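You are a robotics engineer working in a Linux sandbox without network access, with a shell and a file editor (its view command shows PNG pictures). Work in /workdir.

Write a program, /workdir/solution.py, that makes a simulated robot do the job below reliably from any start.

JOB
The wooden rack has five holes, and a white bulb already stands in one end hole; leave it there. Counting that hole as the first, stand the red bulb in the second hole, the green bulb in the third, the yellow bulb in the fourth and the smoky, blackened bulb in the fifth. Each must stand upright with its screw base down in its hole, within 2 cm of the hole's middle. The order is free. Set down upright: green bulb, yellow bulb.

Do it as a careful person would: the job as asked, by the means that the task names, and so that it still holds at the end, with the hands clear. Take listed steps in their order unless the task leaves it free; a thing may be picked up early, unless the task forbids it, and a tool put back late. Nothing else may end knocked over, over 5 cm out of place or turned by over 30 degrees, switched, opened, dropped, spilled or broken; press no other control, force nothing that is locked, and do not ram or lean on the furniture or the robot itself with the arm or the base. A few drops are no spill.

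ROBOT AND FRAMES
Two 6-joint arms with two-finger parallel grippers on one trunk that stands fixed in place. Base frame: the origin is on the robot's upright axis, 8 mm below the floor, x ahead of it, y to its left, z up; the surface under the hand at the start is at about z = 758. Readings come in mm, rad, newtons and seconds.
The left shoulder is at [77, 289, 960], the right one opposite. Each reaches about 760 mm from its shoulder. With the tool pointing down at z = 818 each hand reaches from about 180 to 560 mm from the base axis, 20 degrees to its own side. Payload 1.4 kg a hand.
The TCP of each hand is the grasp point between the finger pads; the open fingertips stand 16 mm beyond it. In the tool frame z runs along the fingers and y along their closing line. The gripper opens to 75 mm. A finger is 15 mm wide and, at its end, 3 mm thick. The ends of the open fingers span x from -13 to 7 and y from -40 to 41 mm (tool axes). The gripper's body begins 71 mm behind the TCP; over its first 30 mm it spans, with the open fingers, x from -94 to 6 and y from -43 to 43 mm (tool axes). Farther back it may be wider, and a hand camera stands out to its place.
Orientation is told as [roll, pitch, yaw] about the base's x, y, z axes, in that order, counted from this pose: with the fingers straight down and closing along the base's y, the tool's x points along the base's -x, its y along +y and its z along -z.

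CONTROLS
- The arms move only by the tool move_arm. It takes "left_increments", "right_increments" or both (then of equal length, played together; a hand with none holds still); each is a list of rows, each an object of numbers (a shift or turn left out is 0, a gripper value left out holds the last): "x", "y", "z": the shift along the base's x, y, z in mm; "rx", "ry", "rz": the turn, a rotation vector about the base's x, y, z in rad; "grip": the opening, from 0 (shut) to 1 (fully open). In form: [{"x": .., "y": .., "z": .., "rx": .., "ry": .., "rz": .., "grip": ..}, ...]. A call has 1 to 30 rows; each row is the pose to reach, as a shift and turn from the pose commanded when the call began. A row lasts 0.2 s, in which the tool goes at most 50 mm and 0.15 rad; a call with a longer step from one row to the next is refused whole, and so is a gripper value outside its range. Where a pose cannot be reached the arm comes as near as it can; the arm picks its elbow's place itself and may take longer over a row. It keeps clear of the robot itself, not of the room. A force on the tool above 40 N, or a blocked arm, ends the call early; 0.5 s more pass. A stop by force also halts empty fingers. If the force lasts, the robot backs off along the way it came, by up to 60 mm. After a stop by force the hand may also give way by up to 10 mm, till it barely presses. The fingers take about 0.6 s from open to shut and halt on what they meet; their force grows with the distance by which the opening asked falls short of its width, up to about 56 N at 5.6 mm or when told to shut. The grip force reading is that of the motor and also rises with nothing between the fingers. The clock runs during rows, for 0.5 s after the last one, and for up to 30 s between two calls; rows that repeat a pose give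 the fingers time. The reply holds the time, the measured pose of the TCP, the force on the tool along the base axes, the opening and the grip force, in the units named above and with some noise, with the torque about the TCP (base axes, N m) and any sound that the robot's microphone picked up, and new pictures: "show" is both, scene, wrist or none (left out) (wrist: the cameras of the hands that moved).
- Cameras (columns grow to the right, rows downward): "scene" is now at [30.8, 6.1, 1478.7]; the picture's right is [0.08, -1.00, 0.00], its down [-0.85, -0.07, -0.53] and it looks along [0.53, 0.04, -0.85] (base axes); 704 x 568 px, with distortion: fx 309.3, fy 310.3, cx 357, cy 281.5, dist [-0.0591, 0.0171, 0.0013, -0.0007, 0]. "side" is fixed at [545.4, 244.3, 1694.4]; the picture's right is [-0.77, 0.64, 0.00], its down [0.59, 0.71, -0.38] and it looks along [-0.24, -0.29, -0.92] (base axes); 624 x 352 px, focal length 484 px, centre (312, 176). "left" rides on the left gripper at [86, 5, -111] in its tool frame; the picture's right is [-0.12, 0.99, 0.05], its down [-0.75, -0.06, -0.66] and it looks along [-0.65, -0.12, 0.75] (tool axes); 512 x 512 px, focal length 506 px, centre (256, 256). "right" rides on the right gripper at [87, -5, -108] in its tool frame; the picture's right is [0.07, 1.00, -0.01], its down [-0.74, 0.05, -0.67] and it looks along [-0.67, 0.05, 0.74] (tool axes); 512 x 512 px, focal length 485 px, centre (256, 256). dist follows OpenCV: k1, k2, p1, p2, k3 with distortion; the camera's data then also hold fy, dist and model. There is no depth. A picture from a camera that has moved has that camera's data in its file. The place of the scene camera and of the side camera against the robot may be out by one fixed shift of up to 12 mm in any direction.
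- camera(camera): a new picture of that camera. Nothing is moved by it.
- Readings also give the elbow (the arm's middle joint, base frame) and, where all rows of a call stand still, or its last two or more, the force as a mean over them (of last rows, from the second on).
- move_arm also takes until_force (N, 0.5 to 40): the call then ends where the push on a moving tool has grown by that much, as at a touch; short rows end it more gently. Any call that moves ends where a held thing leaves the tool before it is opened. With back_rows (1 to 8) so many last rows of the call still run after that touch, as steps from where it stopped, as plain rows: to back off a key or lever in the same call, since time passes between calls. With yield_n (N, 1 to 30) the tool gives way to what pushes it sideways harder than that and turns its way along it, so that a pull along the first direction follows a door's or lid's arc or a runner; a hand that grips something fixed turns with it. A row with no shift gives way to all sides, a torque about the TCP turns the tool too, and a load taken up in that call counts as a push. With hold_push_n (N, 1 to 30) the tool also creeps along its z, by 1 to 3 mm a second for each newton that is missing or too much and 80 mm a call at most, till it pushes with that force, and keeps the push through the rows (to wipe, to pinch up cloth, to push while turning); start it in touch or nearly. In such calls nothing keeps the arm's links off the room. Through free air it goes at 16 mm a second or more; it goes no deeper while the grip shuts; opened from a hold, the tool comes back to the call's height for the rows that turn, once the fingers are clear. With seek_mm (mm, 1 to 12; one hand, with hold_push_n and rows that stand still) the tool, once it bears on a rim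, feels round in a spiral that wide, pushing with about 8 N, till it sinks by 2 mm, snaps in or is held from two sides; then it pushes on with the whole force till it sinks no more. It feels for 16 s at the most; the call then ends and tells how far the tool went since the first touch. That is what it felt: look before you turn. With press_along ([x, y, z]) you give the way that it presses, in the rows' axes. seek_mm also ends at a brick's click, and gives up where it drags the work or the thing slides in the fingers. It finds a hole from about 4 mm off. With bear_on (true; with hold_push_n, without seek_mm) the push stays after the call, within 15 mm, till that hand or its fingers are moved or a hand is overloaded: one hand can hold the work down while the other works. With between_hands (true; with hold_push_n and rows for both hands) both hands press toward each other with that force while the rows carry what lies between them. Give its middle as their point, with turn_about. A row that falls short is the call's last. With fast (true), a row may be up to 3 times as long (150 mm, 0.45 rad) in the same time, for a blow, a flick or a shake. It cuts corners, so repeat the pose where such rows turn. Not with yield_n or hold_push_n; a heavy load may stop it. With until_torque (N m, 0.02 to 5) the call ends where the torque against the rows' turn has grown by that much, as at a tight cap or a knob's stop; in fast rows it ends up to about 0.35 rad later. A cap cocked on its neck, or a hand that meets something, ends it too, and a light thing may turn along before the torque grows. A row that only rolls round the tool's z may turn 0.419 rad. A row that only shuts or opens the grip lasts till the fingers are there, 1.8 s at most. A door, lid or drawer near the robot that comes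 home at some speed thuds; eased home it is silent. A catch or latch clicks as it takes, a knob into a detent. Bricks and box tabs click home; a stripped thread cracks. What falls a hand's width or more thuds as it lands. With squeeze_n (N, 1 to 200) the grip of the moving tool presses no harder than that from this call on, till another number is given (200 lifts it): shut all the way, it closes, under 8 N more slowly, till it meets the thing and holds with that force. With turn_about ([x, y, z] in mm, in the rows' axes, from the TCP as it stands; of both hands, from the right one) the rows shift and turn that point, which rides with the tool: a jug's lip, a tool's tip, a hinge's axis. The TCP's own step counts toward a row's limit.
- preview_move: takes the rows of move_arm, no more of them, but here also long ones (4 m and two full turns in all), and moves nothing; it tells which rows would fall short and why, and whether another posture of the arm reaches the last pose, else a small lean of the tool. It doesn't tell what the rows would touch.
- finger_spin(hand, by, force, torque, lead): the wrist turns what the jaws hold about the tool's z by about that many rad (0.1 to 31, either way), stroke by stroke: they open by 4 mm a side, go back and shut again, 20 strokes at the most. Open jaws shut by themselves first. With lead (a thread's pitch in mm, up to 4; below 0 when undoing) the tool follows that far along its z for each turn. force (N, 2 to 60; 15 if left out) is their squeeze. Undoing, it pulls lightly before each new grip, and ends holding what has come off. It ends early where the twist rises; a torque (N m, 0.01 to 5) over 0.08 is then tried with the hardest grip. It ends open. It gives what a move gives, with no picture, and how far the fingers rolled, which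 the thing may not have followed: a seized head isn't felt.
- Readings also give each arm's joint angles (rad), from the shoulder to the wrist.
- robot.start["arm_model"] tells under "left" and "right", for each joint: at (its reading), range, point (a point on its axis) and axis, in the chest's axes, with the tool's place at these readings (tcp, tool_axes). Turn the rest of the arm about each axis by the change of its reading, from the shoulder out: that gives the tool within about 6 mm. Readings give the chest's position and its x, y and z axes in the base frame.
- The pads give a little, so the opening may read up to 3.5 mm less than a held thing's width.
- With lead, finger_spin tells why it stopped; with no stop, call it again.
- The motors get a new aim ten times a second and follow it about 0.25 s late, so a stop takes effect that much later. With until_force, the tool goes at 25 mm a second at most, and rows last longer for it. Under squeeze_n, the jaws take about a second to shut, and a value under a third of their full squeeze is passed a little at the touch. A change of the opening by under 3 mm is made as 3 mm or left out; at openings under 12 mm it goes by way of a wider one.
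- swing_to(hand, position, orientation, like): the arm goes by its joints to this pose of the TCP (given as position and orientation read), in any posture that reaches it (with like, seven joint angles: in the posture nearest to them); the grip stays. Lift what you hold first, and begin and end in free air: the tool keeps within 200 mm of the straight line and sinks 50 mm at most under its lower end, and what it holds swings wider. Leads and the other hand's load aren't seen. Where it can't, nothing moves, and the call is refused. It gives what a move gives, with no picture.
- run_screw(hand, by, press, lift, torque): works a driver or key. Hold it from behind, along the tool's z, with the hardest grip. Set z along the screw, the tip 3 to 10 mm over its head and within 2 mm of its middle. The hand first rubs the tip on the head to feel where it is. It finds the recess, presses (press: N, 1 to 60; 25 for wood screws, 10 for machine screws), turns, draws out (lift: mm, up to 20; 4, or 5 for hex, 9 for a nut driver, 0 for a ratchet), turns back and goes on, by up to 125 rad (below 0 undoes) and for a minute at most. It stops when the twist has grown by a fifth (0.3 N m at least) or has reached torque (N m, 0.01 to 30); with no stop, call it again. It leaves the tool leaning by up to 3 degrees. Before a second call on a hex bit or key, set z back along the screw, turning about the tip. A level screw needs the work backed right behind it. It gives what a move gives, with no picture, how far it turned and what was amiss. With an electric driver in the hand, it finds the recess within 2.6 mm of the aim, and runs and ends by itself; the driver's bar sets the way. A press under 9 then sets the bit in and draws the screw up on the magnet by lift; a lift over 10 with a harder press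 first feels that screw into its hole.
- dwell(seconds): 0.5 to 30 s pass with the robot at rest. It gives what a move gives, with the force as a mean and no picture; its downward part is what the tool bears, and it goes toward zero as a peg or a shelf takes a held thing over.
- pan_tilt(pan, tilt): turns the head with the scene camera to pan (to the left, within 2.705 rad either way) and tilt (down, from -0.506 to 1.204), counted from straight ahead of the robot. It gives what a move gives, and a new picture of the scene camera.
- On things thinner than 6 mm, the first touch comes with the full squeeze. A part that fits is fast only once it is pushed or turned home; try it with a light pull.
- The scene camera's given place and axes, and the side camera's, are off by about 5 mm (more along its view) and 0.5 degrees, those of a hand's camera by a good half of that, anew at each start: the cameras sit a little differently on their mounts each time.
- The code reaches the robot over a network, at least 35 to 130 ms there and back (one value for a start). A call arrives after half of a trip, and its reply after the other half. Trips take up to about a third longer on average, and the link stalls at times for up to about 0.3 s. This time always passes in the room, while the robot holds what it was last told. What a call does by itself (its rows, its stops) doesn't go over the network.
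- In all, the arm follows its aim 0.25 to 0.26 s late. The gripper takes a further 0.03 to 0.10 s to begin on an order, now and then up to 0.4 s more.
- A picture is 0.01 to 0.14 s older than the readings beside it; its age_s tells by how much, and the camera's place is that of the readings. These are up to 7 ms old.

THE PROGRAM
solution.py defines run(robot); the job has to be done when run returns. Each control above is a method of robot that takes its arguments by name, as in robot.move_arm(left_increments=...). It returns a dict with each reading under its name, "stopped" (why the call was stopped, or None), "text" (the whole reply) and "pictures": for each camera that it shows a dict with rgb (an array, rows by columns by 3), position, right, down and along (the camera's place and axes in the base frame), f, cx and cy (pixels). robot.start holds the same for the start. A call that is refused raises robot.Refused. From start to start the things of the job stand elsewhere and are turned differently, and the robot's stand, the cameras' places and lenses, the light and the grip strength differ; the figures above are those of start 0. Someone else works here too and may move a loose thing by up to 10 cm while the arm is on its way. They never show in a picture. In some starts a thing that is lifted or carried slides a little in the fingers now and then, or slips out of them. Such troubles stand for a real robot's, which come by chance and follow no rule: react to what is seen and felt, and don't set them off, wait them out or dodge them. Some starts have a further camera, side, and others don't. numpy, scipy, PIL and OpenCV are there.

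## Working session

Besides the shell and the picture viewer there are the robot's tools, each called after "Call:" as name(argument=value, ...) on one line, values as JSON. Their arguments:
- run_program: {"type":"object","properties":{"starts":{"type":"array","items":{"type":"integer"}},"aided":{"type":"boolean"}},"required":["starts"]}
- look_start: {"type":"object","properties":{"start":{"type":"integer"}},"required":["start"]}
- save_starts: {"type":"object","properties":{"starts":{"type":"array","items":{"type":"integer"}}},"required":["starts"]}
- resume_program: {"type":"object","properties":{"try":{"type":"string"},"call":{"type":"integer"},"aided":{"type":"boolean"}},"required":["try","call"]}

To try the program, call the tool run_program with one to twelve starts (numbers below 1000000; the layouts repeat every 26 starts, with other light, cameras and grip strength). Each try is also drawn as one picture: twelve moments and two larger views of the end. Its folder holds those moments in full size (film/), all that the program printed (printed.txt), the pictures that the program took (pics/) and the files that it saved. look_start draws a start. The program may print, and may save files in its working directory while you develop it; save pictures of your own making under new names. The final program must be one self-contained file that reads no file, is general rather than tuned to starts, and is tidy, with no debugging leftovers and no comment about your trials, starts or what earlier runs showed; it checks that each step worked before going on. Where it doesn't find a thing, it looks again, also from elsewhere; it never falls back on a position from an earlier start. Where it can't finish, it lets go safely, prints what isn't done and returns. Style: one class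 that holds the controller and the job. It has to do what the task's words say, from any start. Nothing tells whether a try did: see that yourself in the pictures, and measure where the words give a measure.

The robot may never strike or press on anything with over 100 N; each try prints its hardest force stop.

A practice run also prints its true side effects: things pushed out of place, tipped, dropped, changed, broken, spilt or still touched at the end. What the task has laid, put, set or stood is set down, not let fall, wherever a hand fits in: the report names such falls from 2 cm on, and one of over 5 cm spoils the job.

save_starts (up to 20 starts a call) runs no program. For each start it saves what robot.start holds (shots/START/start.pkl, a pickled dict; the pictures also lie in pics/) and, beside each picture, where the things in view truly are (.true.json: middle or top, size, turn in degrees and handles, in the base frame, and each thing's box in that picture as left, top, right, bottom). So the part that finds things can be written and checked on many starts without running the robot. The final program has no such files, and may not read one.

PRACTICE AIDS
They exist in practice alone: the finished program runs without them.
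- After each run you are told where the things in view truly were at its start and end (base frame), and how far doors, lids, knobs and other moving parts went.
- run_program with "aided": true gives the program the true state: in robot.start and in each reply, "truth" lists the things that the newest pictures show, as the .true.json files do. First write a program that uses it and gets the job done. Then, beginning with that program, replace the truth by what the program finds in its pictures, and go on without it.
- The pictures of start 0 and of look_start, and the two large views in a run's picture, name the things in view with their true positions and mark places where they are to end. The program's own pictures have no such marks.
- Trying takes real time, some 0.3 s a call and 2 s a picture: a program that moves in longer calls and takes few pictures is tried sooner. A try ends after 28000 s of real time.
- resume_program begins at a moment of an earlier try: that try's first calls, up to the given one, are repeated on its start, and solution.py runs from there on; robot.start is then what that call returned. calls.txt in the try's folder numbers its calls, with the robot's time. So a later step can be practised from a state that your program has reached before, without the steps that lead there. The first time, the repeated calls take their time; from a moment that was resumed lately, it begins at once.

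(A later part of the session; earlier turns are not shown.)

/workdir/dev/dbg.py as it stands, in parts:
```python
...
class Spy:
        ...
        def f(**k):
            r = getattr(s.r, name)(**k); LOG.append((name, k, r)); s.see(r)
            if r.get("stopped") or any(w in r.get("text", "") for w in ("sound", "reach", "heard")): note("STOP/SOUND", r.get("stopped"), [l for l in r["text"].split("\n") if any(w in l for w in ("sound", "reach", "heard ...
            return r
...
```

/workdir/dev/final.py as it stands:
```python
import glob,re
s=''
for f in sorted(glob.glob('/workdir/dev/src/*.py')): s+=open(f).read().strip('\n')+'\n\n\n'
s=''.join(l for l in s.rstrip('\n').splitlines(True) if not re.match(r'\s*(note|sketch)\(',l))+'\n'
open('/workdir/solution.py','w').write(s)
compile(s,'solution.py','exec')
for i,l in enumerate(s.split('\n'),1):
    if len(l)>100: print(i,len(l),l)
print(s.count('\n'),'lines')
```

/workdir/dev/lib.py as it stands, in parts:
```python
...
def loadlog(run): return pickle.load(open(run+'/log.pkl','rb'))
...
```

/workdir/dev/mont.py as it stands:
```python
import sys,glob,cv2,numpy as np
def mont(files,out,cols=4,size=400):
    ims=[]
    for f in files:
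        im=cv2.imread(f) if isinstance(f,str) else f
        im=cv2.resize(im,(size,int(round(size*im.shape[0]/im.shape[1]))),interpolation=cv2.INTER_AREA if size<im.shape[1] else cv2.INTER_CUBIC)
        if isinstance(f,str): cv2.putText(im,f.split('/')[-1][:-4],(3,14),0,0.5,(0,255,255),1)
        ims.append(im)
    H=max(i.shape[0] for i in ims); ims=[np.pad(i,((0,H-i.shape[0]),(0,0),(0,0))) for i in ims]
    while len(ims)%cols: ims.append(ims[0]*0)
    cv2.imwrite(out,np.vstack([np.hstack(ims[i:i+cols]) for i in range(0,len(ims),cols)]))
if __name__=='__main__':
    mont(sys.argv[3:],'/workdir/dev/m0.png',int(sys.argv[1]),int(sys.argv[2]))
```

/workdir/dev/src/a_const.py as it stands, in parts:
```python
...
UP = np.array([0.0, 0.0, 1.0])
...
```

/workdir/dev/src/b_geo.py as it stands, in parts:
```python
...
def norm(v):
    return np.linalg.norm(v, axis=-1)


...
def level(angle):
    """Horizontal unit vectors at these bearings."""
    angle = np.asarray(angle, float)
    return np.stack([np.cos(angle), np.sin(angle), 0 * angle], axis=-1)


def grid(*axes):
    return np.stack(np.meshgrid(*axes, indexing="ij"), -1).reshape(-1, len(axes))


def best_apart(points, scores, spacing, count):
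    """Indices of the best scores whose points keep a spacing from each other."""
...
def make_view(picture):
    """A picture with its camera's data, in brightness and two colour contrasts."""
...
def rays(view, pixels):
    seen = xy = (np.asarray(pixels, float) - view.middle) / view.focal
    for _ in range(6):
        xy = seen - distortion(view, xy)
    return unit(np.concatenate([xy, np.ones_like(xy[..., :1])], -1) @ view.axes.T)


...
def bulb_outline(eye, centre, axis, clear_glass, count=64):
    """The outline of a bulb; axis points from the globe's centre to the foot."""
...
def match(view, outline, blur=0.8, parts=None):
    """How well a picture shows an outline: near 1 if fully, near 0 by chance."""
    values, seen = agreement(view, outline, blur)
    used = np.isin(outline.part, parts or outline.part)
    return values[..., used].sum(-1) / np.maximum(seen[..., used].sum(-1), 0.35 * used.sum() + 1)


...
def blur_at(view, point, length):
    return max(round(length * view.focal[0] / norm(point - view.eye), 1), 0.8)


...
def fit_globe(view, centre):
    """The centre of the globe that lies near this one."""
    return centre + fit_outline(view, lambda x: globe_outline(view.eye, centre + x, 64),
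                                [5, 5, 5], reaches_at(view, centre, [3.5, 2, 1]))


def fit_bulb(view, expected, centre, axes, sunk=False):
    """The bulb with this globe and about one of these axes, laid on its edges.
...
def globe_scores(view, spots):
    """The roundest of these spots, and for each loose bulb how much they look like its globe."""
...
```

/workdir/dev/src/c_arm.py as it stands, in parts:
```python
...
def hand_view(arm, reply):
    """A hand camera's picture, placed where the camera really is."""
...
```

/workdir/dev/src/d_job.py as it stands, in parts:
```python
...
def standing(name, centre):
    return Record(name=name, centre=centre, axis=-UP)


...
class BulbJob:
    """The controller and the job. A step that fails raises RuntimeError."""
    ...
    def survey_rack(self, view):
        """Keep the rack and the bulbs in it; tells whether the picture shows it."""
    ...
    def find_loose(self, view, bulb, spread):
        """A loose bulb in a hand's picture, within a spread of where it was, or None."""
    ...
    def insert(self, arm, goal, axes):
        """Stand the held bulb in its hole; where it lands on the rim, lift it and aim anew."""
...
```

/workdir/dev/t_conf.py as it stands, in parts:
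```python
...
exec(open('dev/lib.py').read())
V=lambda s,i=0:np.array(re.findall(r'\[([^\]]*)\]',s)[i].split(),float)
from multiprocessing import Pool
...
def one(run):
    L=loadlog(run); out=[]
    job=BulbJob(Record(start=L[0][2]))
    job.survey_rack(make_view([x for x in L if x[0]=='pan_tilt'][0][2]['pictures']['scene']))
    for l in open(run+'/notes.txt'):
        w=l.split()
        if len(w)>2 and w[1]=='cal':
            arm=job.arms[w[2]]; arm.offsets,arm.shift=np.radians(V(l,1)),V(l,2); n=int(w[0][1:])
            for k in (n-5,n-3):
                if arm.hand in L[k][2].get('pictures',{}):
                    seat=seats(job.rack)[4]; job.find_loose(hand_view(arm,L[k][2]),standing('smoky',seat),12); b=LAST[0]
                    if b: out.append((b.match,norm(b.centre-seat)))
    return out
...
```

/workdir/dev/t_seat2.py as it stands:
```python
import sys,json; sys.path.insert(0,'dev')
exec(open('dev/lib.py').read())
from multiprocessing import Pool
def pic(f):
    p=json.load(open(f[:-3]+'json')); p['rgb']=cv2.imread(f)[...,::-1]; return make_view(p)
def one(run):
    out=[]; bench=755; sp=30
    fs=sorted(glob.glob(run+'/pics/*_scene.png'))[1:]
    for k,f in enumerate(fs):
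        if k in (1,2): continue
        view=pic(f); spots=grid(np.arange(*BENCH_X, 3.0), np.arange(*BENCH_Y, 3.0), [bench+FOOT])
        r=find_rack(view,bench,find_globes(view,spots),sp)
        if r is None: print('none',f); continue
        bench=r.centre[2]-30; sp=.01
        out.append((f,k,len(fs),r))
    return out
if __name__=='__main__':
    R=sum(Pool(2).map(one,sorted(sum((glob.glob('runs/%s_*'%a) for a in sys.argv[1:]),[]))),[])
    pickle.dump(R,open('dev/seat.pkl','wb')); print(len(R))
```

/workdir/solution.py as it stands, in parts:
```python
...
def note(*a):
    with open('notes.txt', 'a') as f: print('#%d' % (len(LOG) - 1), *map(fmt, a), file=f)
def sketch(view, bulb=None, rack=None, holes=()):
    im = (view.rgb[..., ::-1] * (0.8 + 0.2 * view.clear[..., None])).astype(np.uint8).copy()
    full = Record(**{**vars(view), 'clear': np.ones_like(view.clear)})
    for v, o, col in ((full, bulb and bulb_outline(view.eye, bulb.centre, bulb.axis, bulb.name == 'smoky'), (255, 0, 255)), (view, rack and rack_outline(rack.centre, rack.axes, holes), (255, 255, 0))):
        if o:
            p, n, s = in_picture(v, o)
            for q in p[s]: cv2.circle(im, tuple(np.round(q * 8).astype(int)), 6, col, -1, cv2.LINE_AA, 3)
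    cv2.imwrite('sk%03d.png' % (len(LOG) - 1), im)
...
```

```bash
cd /workdir && python dev/final.py; grep -c "note(\|sketch(\|pickle\|open(\|truth" solution.py; cp solution.py dev/solution_v2.py; md5sum solution.py; sed -n '1275,1305p;1386,1450p' solution.py
```

```text
1447 lines
0
05b38999fc852ab24811073cfe64b99d  solution.py
        offset, arc = foot_of(self.held(arm)) - target, foot_arc(arm, arm.aim)
        return offset[2] > 2.5 and norm(offset - arc * offset[2] / arc[2]) < 0.9

    def touch_down(self, arm, target):
        """Land the foot by the shoulder alone; friction holds the other joints still."""
        position, axes = true_pose(arm, arm.aim)
        height = (position + axes @ foot_of(arm.load) - target)[2]
        dip = np.linspace(-0.007, (height + 8) / -foot_arc(arm, arm.aim)[2], 8)
        self.play(arm, arm.aim + np.outer(JOINT_STICTION @ SHOULDER + dip, SHOULDER))

    def depth(self, arm, place):
        return place[2] - foot_of(self.held(arm))[2]

    def sink(self, arm, place, axes):
        """Press the held bulb gently down at a place for as long as it gives."""
        for _ in range(5):
            depth = self.depth(arm, place)
            joints = joints_for(arm, *carrying(arm, place - (depth + 8) * UP, axes))
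            way = np.linspace(arm.aim, joints + JOINT_STICTION * SHOULDER, len(SHAKE))
            with contextlib.suppress(RuntimeError):  # a stop means that it gives no more
                self.play(arm, way + np.outer(0.6 * SHAKE, JOINT_STICTION))
            self.check_grip(arm)
            if self.reply["stopped"] or self.depth(arm, place) < depth + 2.5:
                return

    def ease(self, arm, sunk):
        """Take the strain off the arm, and see that the held bulb is upright."""
        self.play(arm, np.linspace(arm.aim, read_joints(arm, self.reply), 3), show=True)
        return upright(self.find_held(arm, hand_view(arm, self.reply), sunk))

    def release(self, arm):
                except RuntimeError as trouble:
                    print(f"While setting a bulb down: {trouble}.")
        if arm.load is not None:
            (self.lower if self.grips(arm) else self.release)(arm)

    # The job ---------------------------------------------------------------

    def handle(self, name):
        """Bring a bulb to its hole, or first put it where it can be gripped for that."""
        bulb = self.inspect(name)
        if name in self.confirmed:
            return
        plan, ending = self.choose_plan(bulb)
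        self.tried_grips[name].append(plan.take)
        for arm in self.arms.values():
            if arm is not plan.arm:
                self.park(arm)
        self.pick(plan.arm, bulb, plan.take)
        ending(plan.arm, plan.goal, plan.leave)

    def undone(self):
        return [name for name, hole in HOLE_OF.items() if self.seated.get(name) != hole]

    def recover(self):
        """Empty the hands and take stock; tells whether that worked."""
        for _ in range(4):
            try:
                for arm in self.arms.values():
                    self.let_go(arm)
                self.survey()
                return True
            except RuntimeError as trouble:
                print(f"While taking stock: {trouble}.")
        return False

    def work(self):
        """Take the open steps in turn; one that keeps failing waits for the others."""
        tries = dict.fromkeys([*self.arms, *HOLE_OF], 0)
        able = self.recover()
        while able and self.undone():
            steps = [hand for hand, arm in self.arms.items() if not arm.calibrated] + self.undone()
            step = min(steps, key=lambda step: tries[step] // 4)
            tries[step] += 1
            if tries[step] > MOST_TRIES:
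                break
            try:
                if step in self.arms:
                    self.calibrate(self.arms[step])
                else:
                    self.handle(step)
                    self.survey()
            except RuntimeError as trouble:
                print(f"Starting over: {trouble}.")
                able = self.recover()
        for name in self.undone():
            print(f"Not done: the {name} bulb is not seen in hole {HOLE_OF[name] + 1}.")
        if not self.undone():
            print("All bulbs stand in their holes.")


def run(robot):
    BulbJob(robot).work()
```

Call:
run_program(starts=[25,1063,2047,3109,4218,5331,64007,71113,280015,391017,602026,913041])

```text
start 25: the program ran to its end; ended at 320 s after 88 calls; force stops 0; side effects: none; picture: runs/026_start25/film.png
truly, at the start (base frame, mm): red bulb middle [407.0, 84.0, 799.0], turned 156.0 degrees; wooden bulb rack middle [529.0, -92.0, 762.0], turned -97.0 degrees; green bulb middle [446.0, -22.0, 799.0], turned -93.0 degrees; yellow bulb middle [334.0, -7.0, 799.0], turned -98.0 degrees; blackened bulb middle [394.0, -237.0, 799.0], turned 169.0 degrees; empty hole of the bulb rack top [514.0, -227.0, 755.0], turned -97.0 degrees; white bulb middle [544.0, 43.0, 807.0], turned -87.0 degrees; test clamp lid middle [472.0, 549.0, 784.0], turned to -0.0 degrees (shut 0.0, open 100.0); white banner offcut middle [722.0, -374.0, 747.0], its own corners [[584.0, -63.0, 747.0], [759.0, -691.0, 747.0], [814.0, -677.0, 747.0], [758.0, -159.0, 749.0]], 100% lying open; green printed banner middle [623.0, -440.0, 748.0], its own corners [[564.0, -100.0, 748.0], [457.0, -832.0, 748.0], [810.0, -708.0, 749.0], [735.0, -396.0, 748.0]], 100%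 lying open
truly, at the end (base frame, mm): red bulb middle [534.0, -25.0, 807.0], turned 172.0 degrees; wooden bulb rack middle [529.0, -92.0, 762.0], turned -96.0 degrees; green bulb middle [527.0, -93.0, 807.0], turned -85.0 degrees; yellow bulb middle [520.0, -160.0, 807.0], turned -129.0 degrees; blackened bulb middle [513.0, -228.0, 807.0], turned 169.0 degrees; empty hole of the bulb rack top [514.0, -227.0, 755.0], turned -96.0 degrees; white bulb middle [542.0, 43.0, 807.0], turned -86.0 degrees; test clamp lid middle [472.0, 549.0, 784.0], turned to -0.0 degrees (shut 0.0, open 100.0); red holder tail middle [356.0, -737.0, 752.0]; black lamp holder middle [276.0, -815.0, 766.0], turned -17.0 degrees
truly, parts that move: test clamp lid turns from 0 (shut) to 100 (open) degrees: -0 at the start, -0 to -0 on the way, -0 at the end
All bulbs stand in their holes.

start 1063: the program ran to its end; ended at 324 s after 86 calls; force stops 0; side effects: none; picture: runs/026_start1063/film.png
truly, at the start (base frame, mm): red bulb middle [347.0, 175.0, 803.0], turned 177.0 degrees; wooden bulb rack middle [536.0, -22.0, 766.0], turned 87.0 degrees; green bulb middle [441.0, 185.0, 803.0], turned -100.0 degrees; yellow bulb middle [337.0, 30.0, 803.0], turned 97.0 degrees; blackened bulb middle [369.0, -107.0, 803.0], turned 87.0 degrees; empty hole of the bulb rack top [542.0, 114.0, 759.0], turned 87.0 degrees; white bulb middle [530.0, -158.0, 811.0], turned 87.0 degrees
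truly, at the end (base frame, mm): red bulb middle [535.0, -89.0, 811.0], turned 132.0 degrees; wooden bulb rack middle [536.0, -22.0, 766.0], turned 87.0 degrees; green bulb middle [537.0, -22.0, 811.0], turned -115.0 degrees; yellow bulb middle [538.0, 48.0, 811.0], turned 113.0 degrees; blackened bulb middle [543.0, 114.0, 811.0], turned 117.0 degrees; empty hole of the bulb rack top [542.0, 114.0, 759.0], turned 87.0 degrees; white bulb middle [530.0, -158.0, 811.0], turned 87.0 degrees; red holder tail middle [423.0, -633.0, 756.0]; black lamp holder middle [349.0, -717.0, 770.0], turned -13.0 degrees; test clamp lid middle [453.0, 657.0, 788.0], turned to -0.0 degrees (shut 0.0, open 100.0); red wire end middle [453.0, -748.0, 753.0], turned -111.0 degrees
truly, parts that move: test clamp lid turns from 0 (shut) to 100 (open) degrees: -0 at the start, -0 to -0 on the way, -0 at the end
All bulbs stand in their holes.

start 2047: the program ran to its end; ended at 336 s after 93 calls; force stops 0; side effects: none; picture: runs/026_start2047/film.png
truly, at the start (base frame, mm): red bulb middle [384.0, 152.0, 792.0], turned -96.0 degrees; wooden bulb rack middle [493.0, -60.0, 756.0], turned -96.0 degrees; green bulb middle [299.0, -9.0, 792.0], turned 151.0 degrees; yellow bulb middle [358.0, -107.0, 792.0], turned -96.0 degrees; blackened bulb middle [344.0, -326.0, 792.0], turned -81.0 degrees; empty hole of the bulb rack top [480.0, -195.0, 749.0], turned -96.0 degrees; white bulb middle [506.0, 75.0, 801.0], turned 14.0 degrees; test clamp lid middle [426.0, 580.0, 777.0], turned to -0.0 degrees (shut 0.0, open 100.0); green printed banner middle [592.0, -406.0, 741.0], its own corners [[528.0, -67.0, 741.0], [432.0, -801.0, 741.0], [783.0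, -672.0, 742.0], [704.0, -361.0, 742.0]], 100% lying open; white banner offcut middle [690.0, -339.0, 741.0], its own corners [[548.0, -30.0, 741.0], [732.0, -656.0, 741.0], [787.0, -641.0, 741.0], [723.0, -124.0, 743.0]], 100% lying open
truly, at the end (base frame, mm): red bulb middle [496.0, 7.0, 801.0], turned -117.0 degrees; wooden bulb rack middle [491.0, -60.0, 756.0], turned -95.0 degrees; green bulb middle [491.0, -59.0, 801.0], turned 131.0 degrees; yellow bulb middle [484.0, -128.0, 801.0], turned -106.0 degrees; blackened bulb middle [480.0, -195.0, 801.0], turned -58.0 degrees; empty hole of the bulb rack top [479.0, -195.0, 749.0], turned -95.0 degrees; white bulb middle [503.0, 76.0, 801.0], turned 14.0 degrees; test clamp lid middle [426.0, 580.0, 777.0], turned to -0.0 degrees (shut 0.0, open 100.0); red holder tail middle [330.0, -707.0, 746.0]; black lamp holder middle [251.0, -786.0, 760.0], turned -16.0 degrees; green printed banner middle [593.0, -406.0, 741.0], its own corners [[529.0, -67.0, 741.0], [432.0, -801.0, 741.0], [783.0, -672.0, 742.0], [704.0, -361.0, 742.0]], 100% lying open
truly, parts that move: test clamp lid turns from 0 (shut) to 100 (open) degrees: -0 at the start, -0 to -0 on the way, -0 at the end
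All bulbs stand in their holes.

start 3109: the program ran to its end; ended at 301 s after 84 calls; force stops 0; side effects: none; picture: runs/026_start3109/film.png
truly, at the start (base frame, mm): red bulb middle [475.0, 232.0, 801.0], turned -88.0 degrees; wooden bulb rack middle [498.0, -22.0, 765.0], turned -95.0 degrees; green bulb middle [330.0, 47.0, 801.0], turned -4.0 degrees; yellow bulb middle [348.0, -33.0, 801.0], turned 176.0 degrees; blackened bulb middle [289.0, -145.0, 801.0], turned -109.0 degrees; empty hole of the bulb rack top [485.0, -157.0, 758.0], turned -95.0 degrees; white bulb middle [511.0, 115.0, 810.0], turned 93.0 degrees; test clamp lid middle [427.0, 618.0, 786.0], turned to -0.0 degrees (shut 0.0, open 100.0)
truly, at the end (base frame, mm): red bulb middle [503.0, 47.0, 810.0], turned -111.0 degrees; wooden bulb rack middle [498.0, -21.0, 765.0], turned -95.0 degrees; green bulb middle [498.0, -22.0, 810.0], turned 4.0 degrees; yellow bulb middle [492.0, -89.0, 810.0], turned 161.0 degrees; blackened bulb middle [486.0, -156.0, 810.0], turned -124.0 degrees; empty hole of the bulb rack top [486.0, -157.0, 758.0], turned -95.0 degrees; white bulb middle [510.0, 114.0, 810.0], turned 94.0 degrees; test clamp lid middle [427.0, 618.0, 786.0], turned to -0.0 degrees (shut 0.0, open 100.0); red holder tail middle [338.0, -670.0, 755.0]; black lamp holder middle [260.0, -750.0, 769.0], turned -16.0 degrees; red wire end middle [362.0, -786.0, 751.0], turned -114.0 degrees; green printed banner middle [599.0, -367.0, 751.0], its own corners [[533.0, -29.0, 750.0], [440.0, -763.0, 750.0], [791.0, -632.0, 751.0], [710.0, -322.0, 751.0]], 100% lying open
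truly, parts that move: test clamp lid turns from 0 (shut) to 100 (open) degrees: -0 at the start, -0 to -0 on the way, -0 at the end
All bulbs stand in their holes.

start 4218: the program ran to its end; ended at 412 s after 113 calls; force stops 0; side effects: none; picture: runs/026_start4218/film.png
truly, at the start (base frame, mm): red bulb middle [436.0, 241.0, 794.0], turned -89.0 degrees; wooden bulb rack middle [592.0, -51.0, 758.0], turned -91.0 degrees; green bulb middle [476.0, 0.0, 794.0], turned 83.0 degrees; yellow bulb middle [423.0, -119.0, 794.0], turned 86.0 degrees; blackened bulb middle [398.0, -198.0, 794.0], turned 86.0 degrees; empty hole of the bulb rack top [590.0, -187.0, 751.0], turned -91.0 degrees; white bulb middle [594.0, 85.0, 803.0], turned -144.0 degrees
truly, at the end (base frame, mm): red bulb middle [595.0, 17.0, 803.0], turned -105.0 degrees; wooden bulb rack middle [596.0, -51.0, 758.0], turned -90.0 degrees; green bulb middle [596.0, -50.0, 803.0], turned 75.0 degrees; yellow bulb middle [596.0, -118.0, 803.0], turned 78.0 degrees; blackened bulb middle [596.0, -187.0, 803.0], turned 78.0 degrees; empty hole of the bulb rack top [596.0, -187.0, 751.0], turned -90.0 degrees; white bulb middle [593.0, 85.0, 803.0], turned -142.0 degrees; test clamp lid middle [474.0, 581.0, 779.0], turned to -0.0 degrees (shut 0.0, open 100.0); red holder tail middle [482.0, -709.0, 748.0]; black lamp holder middle [410.0, -795.0, 762.0], turned -12.0 degrees
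truly, parts that move: test clamp lid turns from 0 (shut) to 100 (open) degrees: -0 at the start, -0 to -0 on the way, -0 at the end
All bulbs stand in their holes.

start 5331: the program ran to its end; ended at 302 s after 85 calls; force stops 0; side effects: none; picture: runs/026_start5331/film.png
truly, at the start (base frame, mm): red bulb middle [467.0, 163.0, 797.0], turned -163.0 degrees; wooden bulb rack middle [575.0, -28.0, 761.0], turned -93.0 degrees; green bulb middle [432.0, 81.0, 797.0], turned -90.0 degrees; yellow bulb middle [442.0, -82.0, 797.0], turned -93.0 degrees; blackened bulb middle [502.0, -252.0, 797.0], turned -170.0 degrees; empty hole of the bulb rack top [568.0, -164.0, 754.0], turned -93.0 degrees; white bulb middle [581.0, 108.0, 806.0], turned 170.0 degrees; test clamp lid middle [478.0, 607.0, 782.0], turned to -0.0 degrees (shut 0.0, open 100.0)
truly, at the end (base frame, mm): red bulb middle [580.0, 42.0, 806.0], turned -147.0 degrees; wooden bulb rack middle [578.0, -27.0, 761.0], turned -92.0 degrees; green bulb middle [579.0, -26.0, 806.0], turned -105.0 degrees; yellow bulb middle [576.0, -95.0, 806.0], turned -101.0 degrees; blackened bulb middle [571.0, -165.0, 806.0], turned -163.0 degrees; empty hole of the bulb rack top [572.0, -163.0, 754.0], turned -92.0 degrees; white bulb middle [582.0, 109.0, 806.0], turned 171.0 degrees; test clamp lid middle [478.0, 607.0, 782.0], turned to -0.0 degrees (shut 0.0, open 100.0); red holder tail middle [442.0, -683.0, 751.0]; black lamp holder middle [367.0, -766.0, 765.0], turned -14.0 degrees
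truly, parts that move: test clamp lid turns from 0 (shut) to 100 (open) degrees: -0 at the start, -0 to -0 on the way, -0 at the end
All bulbs stand in their holes.

start 64007: the program ran to its end; ended at 338 s after 91 calls; force stops 0; side effects: none; picture: runs/026_start64007/film.png
truly, at the start (base frame, mm): red bulb middle [402.0, 133.0, 793.0], turned 76.0 degrees; wooden bulb rack middle [555.0, -74.0, 756.0], turned -93.0 degrees; green bulb middle [363.0, 20.0, 793.0], turned -93.0 degrees; yellow bulb middle [427.0, -85.0, 793.0], turned 175.0 degrees; blackened bulb middle [447.0, -183.0, 793.0], turned -13.0 degrees; empty hole of the bulb rack top [547.0, -210.0, 749.0], turned -93.0 degrees; white bulb middle [563.0, 62.0, 801.0], turned -15.0 degrees; test clamp lid middle [464.0, 563.0, 778.0], turned to -0.0 degrees (shut 0.0, open 100.0)
truly, at the end (base frame, mm): red bulb middle [558.0, -5.0, 801.0], turned 55.0 degrees; wooden bulb rack middle [554.0, -74.0, 756.0], turned -93.0 degrees; green bulb middle [553.0, -74.0, 801.0], turned -115.0 degrees; yellow bulb middle [551.0, -142.0, 801.0], turned 161.0 degrees; blackened bulb middle [545.0, -209.0, 801.0], turned -28.0 degrees; empty hole of the bulb rack top [546.0, -209.0, 749.0], turned -93.0 degrees; white bulb middle [560.0, 62.0, 801.0], turned -15.0 degrees; test clamp lid middle [464.0, 563.0, 778.0], turned to -0.0 degrees (shut 0.0, open 100.0); red holder tail middle [417.0, -727.0, 747.0]; black lamp holder middle [341.0, -809.0, 760.0], turned -14.0 degrees
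truly, parts that move: test clamp lid turns from 0 (shut) to 100 (open) degrees: -0 at the start, -0 to -0 on the way, -0 at the end
Starting over: the smoky bulb is not where it was.
All bulbs stand in their holes.

start 71113: the program ran to its end; ended at 302 s after 85 calls; force stops 0; side effects: none; picture: runs/026_start71113/film.png
truly, at the start (base frame, mm): red bulb middle [423.0, 263.0, 799.0], turned 172.0 degrees; wooden bulb rack middle [497.0, -2.0, 762.0], turned -89.0 degrees; green bulb middle [311.0, 51.0, 799.0], turned 6.0 degrees; yellow bulb middle [399.0, -22.0, 799.0], turned 92.0 degrees; blackened bulb middle [349.0, -199.0, 799.0], turned 172.0 degrees; empty hole of the bulb rack top [500.0, -138.0, 755.0], turned -89.0 degrees; white bulb middle [494.0, 134.0, 807.0], turned 39.0 degrees; test clamp lid middle [354.0, 625.0, 784.0], turned to -0.0 degrees (shut 0.0, open 100.0)
truly, at the end (base frame, mm): red bulb middle [495.0, 68.0, 807.0], turned 151.0 degrees; wooden bulb rack middle [499.0, -1.0, 762.0], turned -88.0 degrees; green bulb middle [499.0, 0.0, 807.0], turned -15.0 degrees; yellow bulb middle [502.0, -69.0, 807.0], turned 78.0 degrees; blackened bulb middle [505.0, -137.0, 807.0], turned 173.0 degrees; empty hole of the bulb rack top [504.0, -137.0, 755.0], turned -88.0 degrees; white bulb middle [492.0, 135.0, 807.0], turned 41.0 degrees; test clamp lid middle [354.0, 625.0, 784.0], turned to -0.0 degrees (shut 0.0, open 100.0); red holder tail middle [412.0, -665.0, 752.0]; black lamp holder middle [343.0, -753.0, 766.0], turned -10.0 degrees
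truly, parts that move: test clamp lid turns from 0 (shut) to 100 (open) degrees: -0 at the start, -0 to -0 on the way, -0 at the end
All bulbs stand in their holes.

start 280015: the program ran to its end; ended at 315 s after 89 calls; force stops 0; side effects: none; picture: runs/026_start280015/film.png
truly, at the start (base frame, mm): red bulb middle [402.0, 133.0, 793.0], turned 76.0 degrees; wooden bulb rack middle [555.0, -74.0, 756.0], turned -93.0 degrees; green bulb middle [363.0, 20.0, 793.0], turned -93.0 degrees; yellow bulb middle [427.0, -85.0, 793.0], turned 175.0 degrees; blackened bulb middle [447.0, -183.0, 793.0], turned -13.0 degrees; empty hole of the bulb rack top [547.0, -210.0, 749.0], turned -93.0 degrees; white bulb middle [563.0, 62.0, 801.0], turned -15.0 degrees; test clamp lid middle [464.0, 563.0, 778.0], turned to -0.0 degrees (shut 0.0, open 100.0)
truly, at the end (base frame, mm): red bulb middle [560.0, -4.0, 801.0], turned 56.0 degrees; wooden bulb rack middle [557.0, -73.0, 756.0], turned -92.0 degrees; green bulb middle [556.0, -73.0, 801.0], turned -116.0 degrees; yellow bulb middle [556.0, -140.0, 801.0], turned 167.0 degrees; blackened bulb middle [551.0, -210.0, 801.0], turned -20.0 degrees; empty hole of the bulb rack top [551.0, -209.0, 749.0], turned -92.0 degrees; white bulb middle [561.0, 63.0, 801.0], turned -14.0 degrees; test clamp lid middle [464.0, 563.0, 778.0], turned to -0.0 degrees (shut 0.0, open 100.0); red holder tail middle [416.0, -727.0, 747.0]
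truly, parts that move: test clamp lid turns from 0 (shut) to 100 (open) degrees: -0 at the start, -0 to -0 on the way, -0 at the end
All bulbs stand in their holes.

start 391017: the program ran to its end; ended at 306 s after 86 calls; force stops 0; side effects: none; picture: runs/026_start391017/film.png
truly, at the start (base frame, mm): red bulb middle [423.0, 263.0, 799.0], turned 172.0 degrees; wooden bulb rack middle [497.0, -2.0, 762.0], turned -89.0 degrees; green bulb middle [311.0, 51.0, 799.0], turned 6.0 degrees; yellow bulb middle [399.0, -22.0, 799.0], turned 92.0 degrees; blackened bulb middle [349.0, -199.0, 799.0], turned 172.0 degrees; empty hole of the bulb rack top [500.0, -138.0, 755.0], turned -89.0 degrees; white bulb middle [494.0, 134.0, 807.0], turned 39.0 degrees; test clamp lid middle [354.0, 625.0, 784.0], turned to -0.0 degrees (shut 0.0, open 100.0); white banner offcut middle [725.0, -256.0, 748.0], its own corners [[548.0, 33.0, 747.0], [805.0, -566.0, 747.0], [858.0, -544.0, 747.0], [732.0, -39.0, 749.0]], 100% lying open; green printed banner middle [637.0, -335.0, 748.0], its own corners [[533.0, -6.0, 747.0], [525.0, -745.0, 748.0], [858.0, -576.0, 749.0], [742.0, -276.0, 748.0]], 100% lying open
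truly, at the end (base frame, mm): red bulb middle [496.0, 66.0, 807.0], turned 150.0 degrees; wooden bulb rack middle [498.0, -2.0, 762.0], turned -88.0 degrees; green bulb middle [496.0, -2.0, 807.0], turned -17.0 degrees; yellow bulb middle [501.0, -70.0, 807.0], turned 77.0 degrees; blackened bulb middle [503.0, -138.0, 807.0], turned 172.0 degrees; empty hole of the bulb rack top [502.0, -138.0, 755.0], turned -88.0 degrees; white bulb middle [492.0, 134.0, 807.0], turned 40.0 degrees; test clamp lid middle [354.0, 625.0, 784.0], turned to -0.0 degrees (shut 0.0, open 100.0); red holder tail middle [412.0, -665.0, 752.0]; black lamp holder middle [343.0, -753.0, 766.0], turned -10.0 degrees
truly, parts that move: test clamp lid turns from 0 (shut) to 100 (open) degrees: -0 at the start, -0 to -0 on the way, -0 at the end
All bulbs stand in their holes.

start 602026: the program ran to its end; ended at 299 s after 83 calls; force stops 0; side effects: none; picture: runs/026_start602026/film.png
truly, at the start (base frame, mm): red bulb middle [454.0, 354.0, 796.0], turned -76.0 degrees; wooden bulb rack middle [542.0, 49.0, 759.0], turned -85.0 degrees; green bulb middle [409.0, 159.0, 796.0], turned -76.0 degrees; yellow bulb middle [401.0, -57.0, 796.0], turned -74.0 degrees; blackened bulb middle [445.0, -187.0, 796.0], turned 8.0 degrees; empty hole of the bulb rack top [555.0, -87.0, 752.0], turned -85.0 degrees; white bulb middle [529.0, 184.0, 804.0], turned 5.0 degrees; test clamp lid middle [385.0, 671.0, 780.0], turned to -0.0 degrees (shut 0.0, open 100.0)
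truly, at the end (base frame, mm): red bulb middle [535.0, 118.0, 804.0], turned -106.0 degrees; wooden bulb rack middle [542.0, 49.0, 759.0], turned -85.0 degrees; green bulb middle [543.0, 49.0, 804.0], turned -84.0 degrees; yellow bulb middle [548.0, -20.0, 804.0], turned -82.0 degrees; blackened bulb middle [553.0, -88.0, 804.0], turned 16.0 degrees; empty hole of the bulb rack top [555.0, -87.0, 752.0], turned -85.0 degrees; white bulb middle [529.0, 184.0, 804.0], turned 5.0 degrees; test clamp lid middle [385.0, 671.0, 780.0], turned to -0.0 degrees (shut 0.0, open 100.0); black lamp holder middle [466.0, -704.0, 763.0], turned -6.0 degrees; red holder tail middle [529.0, -611.0, 749.0]
truly, parts that move: test clamp lid turns from 0 (shut) to 100 (open) degrees: -0 at the start, -0 to -0 on the way, -0 at the end
All bulbs stand in their holes.

start 913041: the program ran to its end; ended at 311 s after 87 calls; force stops 0; side effects: none; picture: runs/026_start913041/film.png
truly, at the start (base frame, mm): red bulb middle [407.0, 84.0, 799.0], turned 156.0 degrees; wooden bulb rack middle [529.0, -92.0, 762.0], turned -97.0 degrees; green bulb middle [446.0, -22.0, 799.0], turned -93.0 degrees; yellow bulb middle [334.0, -7.0, 799.0], turned -98.0 degrees; blackened bulb middle [394.0, -237.0, 799.0], turned 169.0 degrees; empty hole of the bulb rack top [514.0, -227.0, 755.0], turned -97.0 degrees; white bulb middle [544.0, 43.0, 807.0], turned -87.0 degrees; test clamp lid middle [472.0, 549.0, 784.0], turned to -0.0 degrees (shut 0.0, open 100.0)
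truly, at the end (base frame, mm): red bulb middle [536.0, -25.0, 807.0], turned 140.0 degrees; wooden bulb rack middle [529.0, -92.0, 762.0], turned -96.0 degrees; green bulb middle [528.0, -92.0, 807.0], turned -109.0 degrees; yellow bulb middle [520.0, -159.0, 807.0], turned -130.0 degrees; blackened bulb middle [515.0, -228.0, 807.0], turned 169.0 degrees; empty hole of the bulb rack top [515.0, -227.0, 755.0], turned -96.0 degrees; white bulb middle [543.0, 42.0, 807.0], turned -87.0 degrees; test clamp lid middle [472.0, 549.0, 784.0], turned to -0.0 degrees (shut 0.0, open 100.0); red holder tail middle [356.0, -737.0, 752.0]; black lamp holder middle [276.0, -815.0, 766.0], turned -17.0 degrees
truly, parts that move: test clamp lid turns from 0 (shut) to 100 (open) degrees: -0 at the start, -0 to -0 on the way, -0 at the end
All bulbs stand in their holes.
```

```bash
cd /workdir && for s in 64007 4218; do awk '{d=$2-p; p=$2; printf "%s:%.1f%s ",$1,d,($4=="pan_tilt"?"P\n":"")}' runs/026_start$s/calls.txt | tail -n +4; echo; done; ls runs/026_start64007/pics/*.png | tail -17 | xargs -n1 basename | tr '\n' ' '; python dev/mont.py 4 380 $(ls runs/026_start64007/pics/*.png | tail -15 | head -12)
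```

```text
 16:7.5 17:6.7 18:4.9 19:3.5 20:3.1 21:4.0 22:2.1 23:4.0 24:5.1 25:3.7 26:2.9 27:2.6 28:2.7 29:1.3 30:1.3 31:2.1 32:6.2 33:1.2P
 34:8.1 35:7.3 36:4.0 37:3.5 38:4.0 39:2.1 40:4.7 41:5.2 42:3.7 43:2.9 44:2.7 45:2.6 46:1.3 47:1.4 48:2.1 49:5.8 50:1.1P
 51:7.4 52:5.0 53:3.4 54:4.0 55:2.1 56:4.0 57:4.4 58:3.9 59:3.4 60:2.8 61:2.7 62:2.6 63:1.3 64:1.4 65:2.1 66:5.6 67:1.2P
 68:6.9 69:4.8 70:3.4 71:5.7 72:1.1P
 73:7.1 74:5.1 75:3.5 76:3.1 77:4.1 78:2.1 79:4.0 80:4.1 81:3.9 82:3.6 83:3.6 84:2.9 85:2.7 86:2.6 87:1.4 88:1.5 89:2.0 90:5.5 91:1.1P
 
 16:7.1 17:4.3 18:3.5 19:3.0 20:4.0 21:3.3 22:1.9 23:4.7 24:5.8 25:3.9 26:3.5 27:3.6 28:3.7 29:2.9 30:2.7 31:2.6 32:2.6 33:1.3 34:1.4 35:2.3 36:6.2 37:1.1P
 38:8.4 39:7.1 40:4.5 41:3.4 42:3.0 43:4.0 44:3.2 45:2.0 46:4.0 47:4.4 48:3.9 49:2.9 50:2.6 51:4.5 52:4.0 53:3.4 54:3.6 55:3.5 56:3.5 57:3.6 58:2.7 59:2.7 60:2.6 61:1.2 62:1.7 63:2.2 64:6.4 65:1.1P
 66:7.7 67:5.9 68:3.4 69:4.1 70:2.0 71:4.0 72:4.5 73:3.6 74:2.8 75:4.3 76:3.9 77:3.4 78:3.6 79:3.5 80:2.8 81:2.6 82:2.7 83:1.2 84:1.5 85:2.2 86:6.2 87:1.1P
 88:7.3 89:5.5 90:3.4 91:3.0 92:4.1 93:2.1 94:4.0 95:4.9 96:3.9 97:3.6 98:3.6 99:3.5 100:3.6 101:3.5 102:3.5 103:2.9 104:4.3 105:3.8 106:2.9 107:2.7 108:2.6 109:1.2 110:1.5 111:2.1 112:5.6 113:1.1P
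 
081_right.png 082_right.png 087_right.png 092_scene.png 093_right.png 095_right.png 098_scene.png 099_right.png 101_right.png 103_right.png 104_right.png 107_right.png 109_right.png 110_right.png 111_right.png 116_right.png 120_scene.png 
```

View /workdir/dev/m0.png

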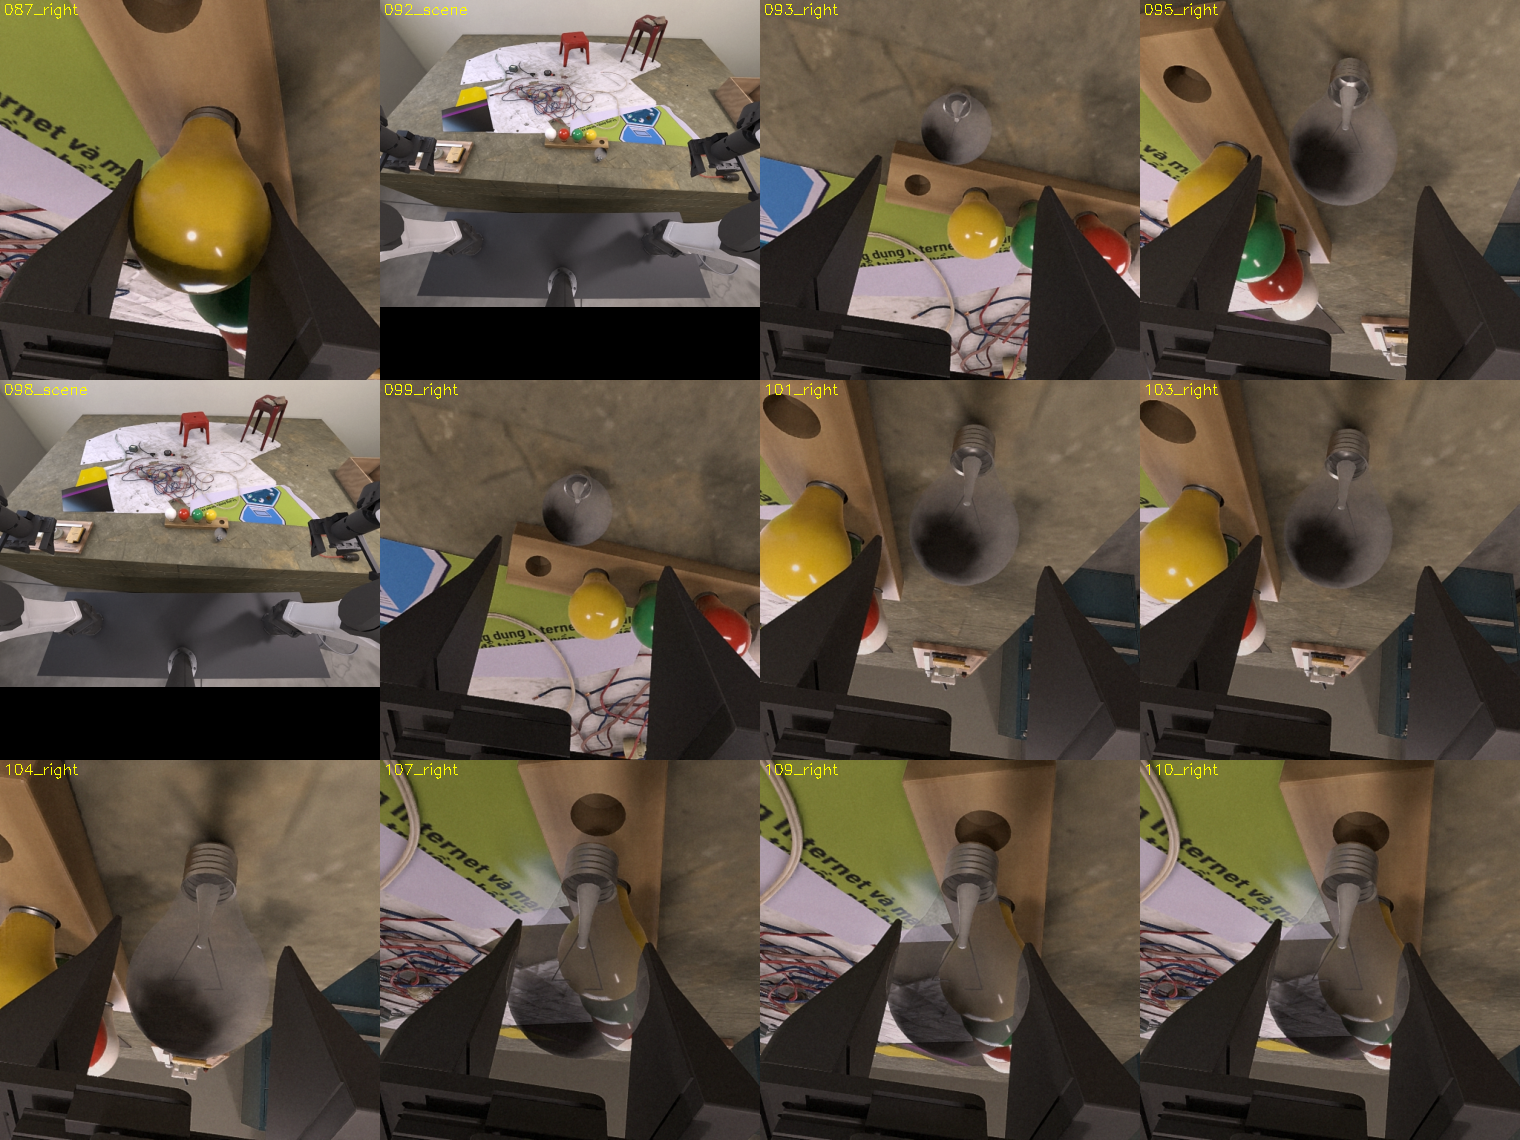

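```bash
cd /workdir && cat > dev/t_095.py <<'EOF'
import sys,json; sys.path.insert(0,'dev')
exec(open('dev/t_seat2.py').read().split("if __name__")[0])
view=pic('runs/026_start64007/pics/095_right.png')
c=view.eye+rays(view,[273,205])*29.4*view.focal[0]/71
c=fit_globe(view,fit_globe(view,c)); b=fit_bulb(view,standing('smoky',c),c,-UP[None]); print(c,b.centre,b.axis*57.3,b.match)
rng=np.random.default_rng(0)
for k in range(10):
    e=b.centre+rng.normal(0,3,3); sh=np.arange(-25,26,2.5); out=[]
    spots,sc=globe_scores(view,e+grid(sh,sh,np.arange(-8,9,4))); s=sc['smoky']
    for i in best_apart(spots,s,20,2):
        g=fit_globe(view,spots[i]); f=fit_bulb(view,standing('smoky',e),g,-UP[None]); out+=[spots[i]-b.centre,round(float(s[i]),2),g-b.centre,round(float(f.match),2),'|']
    print(*out)
EOF
python dev/t_095.py
```

```text
[ 446.  -182.4  812.2] [ 446.1 -182.2  812.1] [  0.8  -0.4 -57.3] 0.42895897652727394
[ 0.4  4.6 -2.1] 1.4 [ 0.1  0.3 -0.2] 0.41 | [ -4.6 -15.4   5.9] 1.0 [ -4.4 -14.3   7. ] 0.13 |
[ 0.3  5.9 -2.9] 1.41 [ 0.4  3.4 -2.2] 0.41 | [  0.3 -11.6   9.1] 1.18 [ -0.3 -10.6   8.3] 0.25 |
[ 1.4 10.3 -6.1] 1.39 [ 1.6 11.8 -7.7] 0.24 | [ -3.6 -14.7   5.9] 1.02 [ -4.3 -14.5   7.1] 0.13 |
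[ 1.2 10.6 -7.9] 1.35 [ 0.8  8.2 -5.7] 0.27 | [ -1.3 -11.9   8.1] 1.09 [ -1.  -13.1   9.3] 0.2 |
[ 0.5  6.8 -3.7] 1.43 [ 0.7  6.4 -4.2] 0.28 | [  3.  -15.7   4.3] 1.0 [  3.  -14.1   3.3] 0.1 |
[ 0.3  8.4 -4.9] 1.41 [ 0.8  7.7 -5.3] 0.27 | [ 0.3 -9.1  7.1] 1.23 [ -0.3 -10.5   8.3] 0.25 |
[ 1.2  8.1 -4.4] 1.38 [ 1.2  7.6 -4.8] 0.27 | [ -6.3 -14.4   7.6] 1.01 [ -6.4 -14.8   9.1] 0.14 |
[ 1.6 10.5 -6.9] 1.38 [ 1.4 10.7 -7. ] 0.26 | [ -0.9 -12.    9.1] 1.14 [ -0.9 -12.9   9.2] 0.2 |
[ 0.2  5.3 -2.2] 1.37 [ 0.1  0.2 -0.1] 0.43 | [ -4.8 -14.7   5.8] 1.02 [ -4.6 -13.2   6.1] 0.13 |
[-0.3 -1.4  0.7] 1.39 [-0.  -0.2  0.1] 0.41 | [ 9.7 23.6 -7.3] 0.98 [ 9.9 24.1 -8.3] 0.07 |
```

```bash
cd /workdir && cat > dev/t_refit.py <<'EOF'
import sys,re,json; sys.path.insert(0,'dev')
exec(open('dev/t_seat2.py').read().split("def one")[0])
def refit_bulb(view, bulb):
    shifts = np.arange(-12, 12.1, 1.5)
    centres = bulb.centre + grid(shifts, shifts, shifts)
    outline = bulb_outline(view.eye, centres, bulb.axis, bulb.name == "smoky")
    centre = centres[match(view, outline, blur_at(view, bulb.centre, 0.7)).argmax()]
    return fit_bulb(view, bulb, centre, bulb.axis[None])
V=lambda s,i=0:np.array(re.findall(r'\[([^\]]*)\]',s)[i].replace(',',' ').split(),float)
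LAST=[None]
def note(*a): pass
def sketch(v,b): LAST[0]=b
def one(run):
    L=loadlog(run); P=[];N=[]; rng=np.random.default_rng(1)
    job=BulbJob(Record(start=L[0][2]))
    job.survey_rack(make_view([x for x in L if x[0]=='pan_tilt'][0][2]['pictures']['scene']))
    for l in open(run+'/notes.txt'):
        w=l.split()
        if len(w)<3: continue
        if w[1]=='cal': arm=job.arms[w[2]]; arm.offsets,arm.shift=np.radians(V(l,1)),V(l,2)
        if w[1]=='survey' and "'smoky': array" in l: c=V(l.split("'smoky': array")[1])
        if w[1]=='PECK' and w[2]=='smoky': break
        if w[1]=='loose' and w[2]=='smoky':
            r=L[int(w[0][1:])][2]; arm=job.arms[list(r['pictures'])[0]]; view=hand_view(arm,r)
            job.find_loose(view,standing('smoky',c),25); b=LAST[0]; f=refit_bulb(view,b); P.append((b.match,f.match,norm(b.centre-f.centre)))
            for k in range(2):
                job.find_loose(view,standing('smoky',c+85*level(rng.uniform(0,6.28))),25); b=LAST[0]
                if b: f=refit_bulb(view,b); N.append((b.match,f.match))
    return P,N
view=pic('runs/026_start64007/pics/095_right.png'); c=np.array([446.1,-182.2,812.1])
for d in ([1.6,11.8,-7.7],[.8,8.2,-5.7],[.7,6.4,-4.2],[-.3,-10.5,8.3]):
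    b=fit_bulb(view,standing('smoky',c),c+d,-UP[None]); t=time.time(); f=refit_bulb(view,b); print(round(b.match,2),round(f.match,2),f.centre-c,round(time.time()-t,2))
R=Pool(2).map(one,sorted(sum((glob.glob('runs/%s_*'%a) for a in sys.argv[1:]),[])))
P=np.array(sum((r[0] for r in R),[]))*[100,100,1]; N=np.array(sum((r[1] for r in R),[]))*100
print(len(P),'\n',np.percentile(P,[0,10,50,90,100],axis=0)); print(len(N),'\n',np.percentile(N,[50,90,97,100],axis=0))
EOF
time python dev/t_refit.py 017 020 022 025
```

```text
0.24 0.41 [-0.  -0.1  0.1] 0.22
0.27 0.43 [-0.  -0.1  0.1] 0.15
0.27 0.43 [-0.  -0.1  0. ] 0.15
0.25 0.41 [-0.  -0.1  0. ] 0.14
53 
 [[42.2 41.9  0. ]
 [44.2 44.3  0. ]
 [50.  50.2  0. ]
 [57.5 57.7  0.1]
 [64.1 63.2  0.3]]
96 
 [[ 6.9 11.1]
 [11.5 15.6]
 [15.5 17.6]
 [23.2 25.8]]
real	0m36.463s
user	1m2.751s
sys	0m5.901s
```

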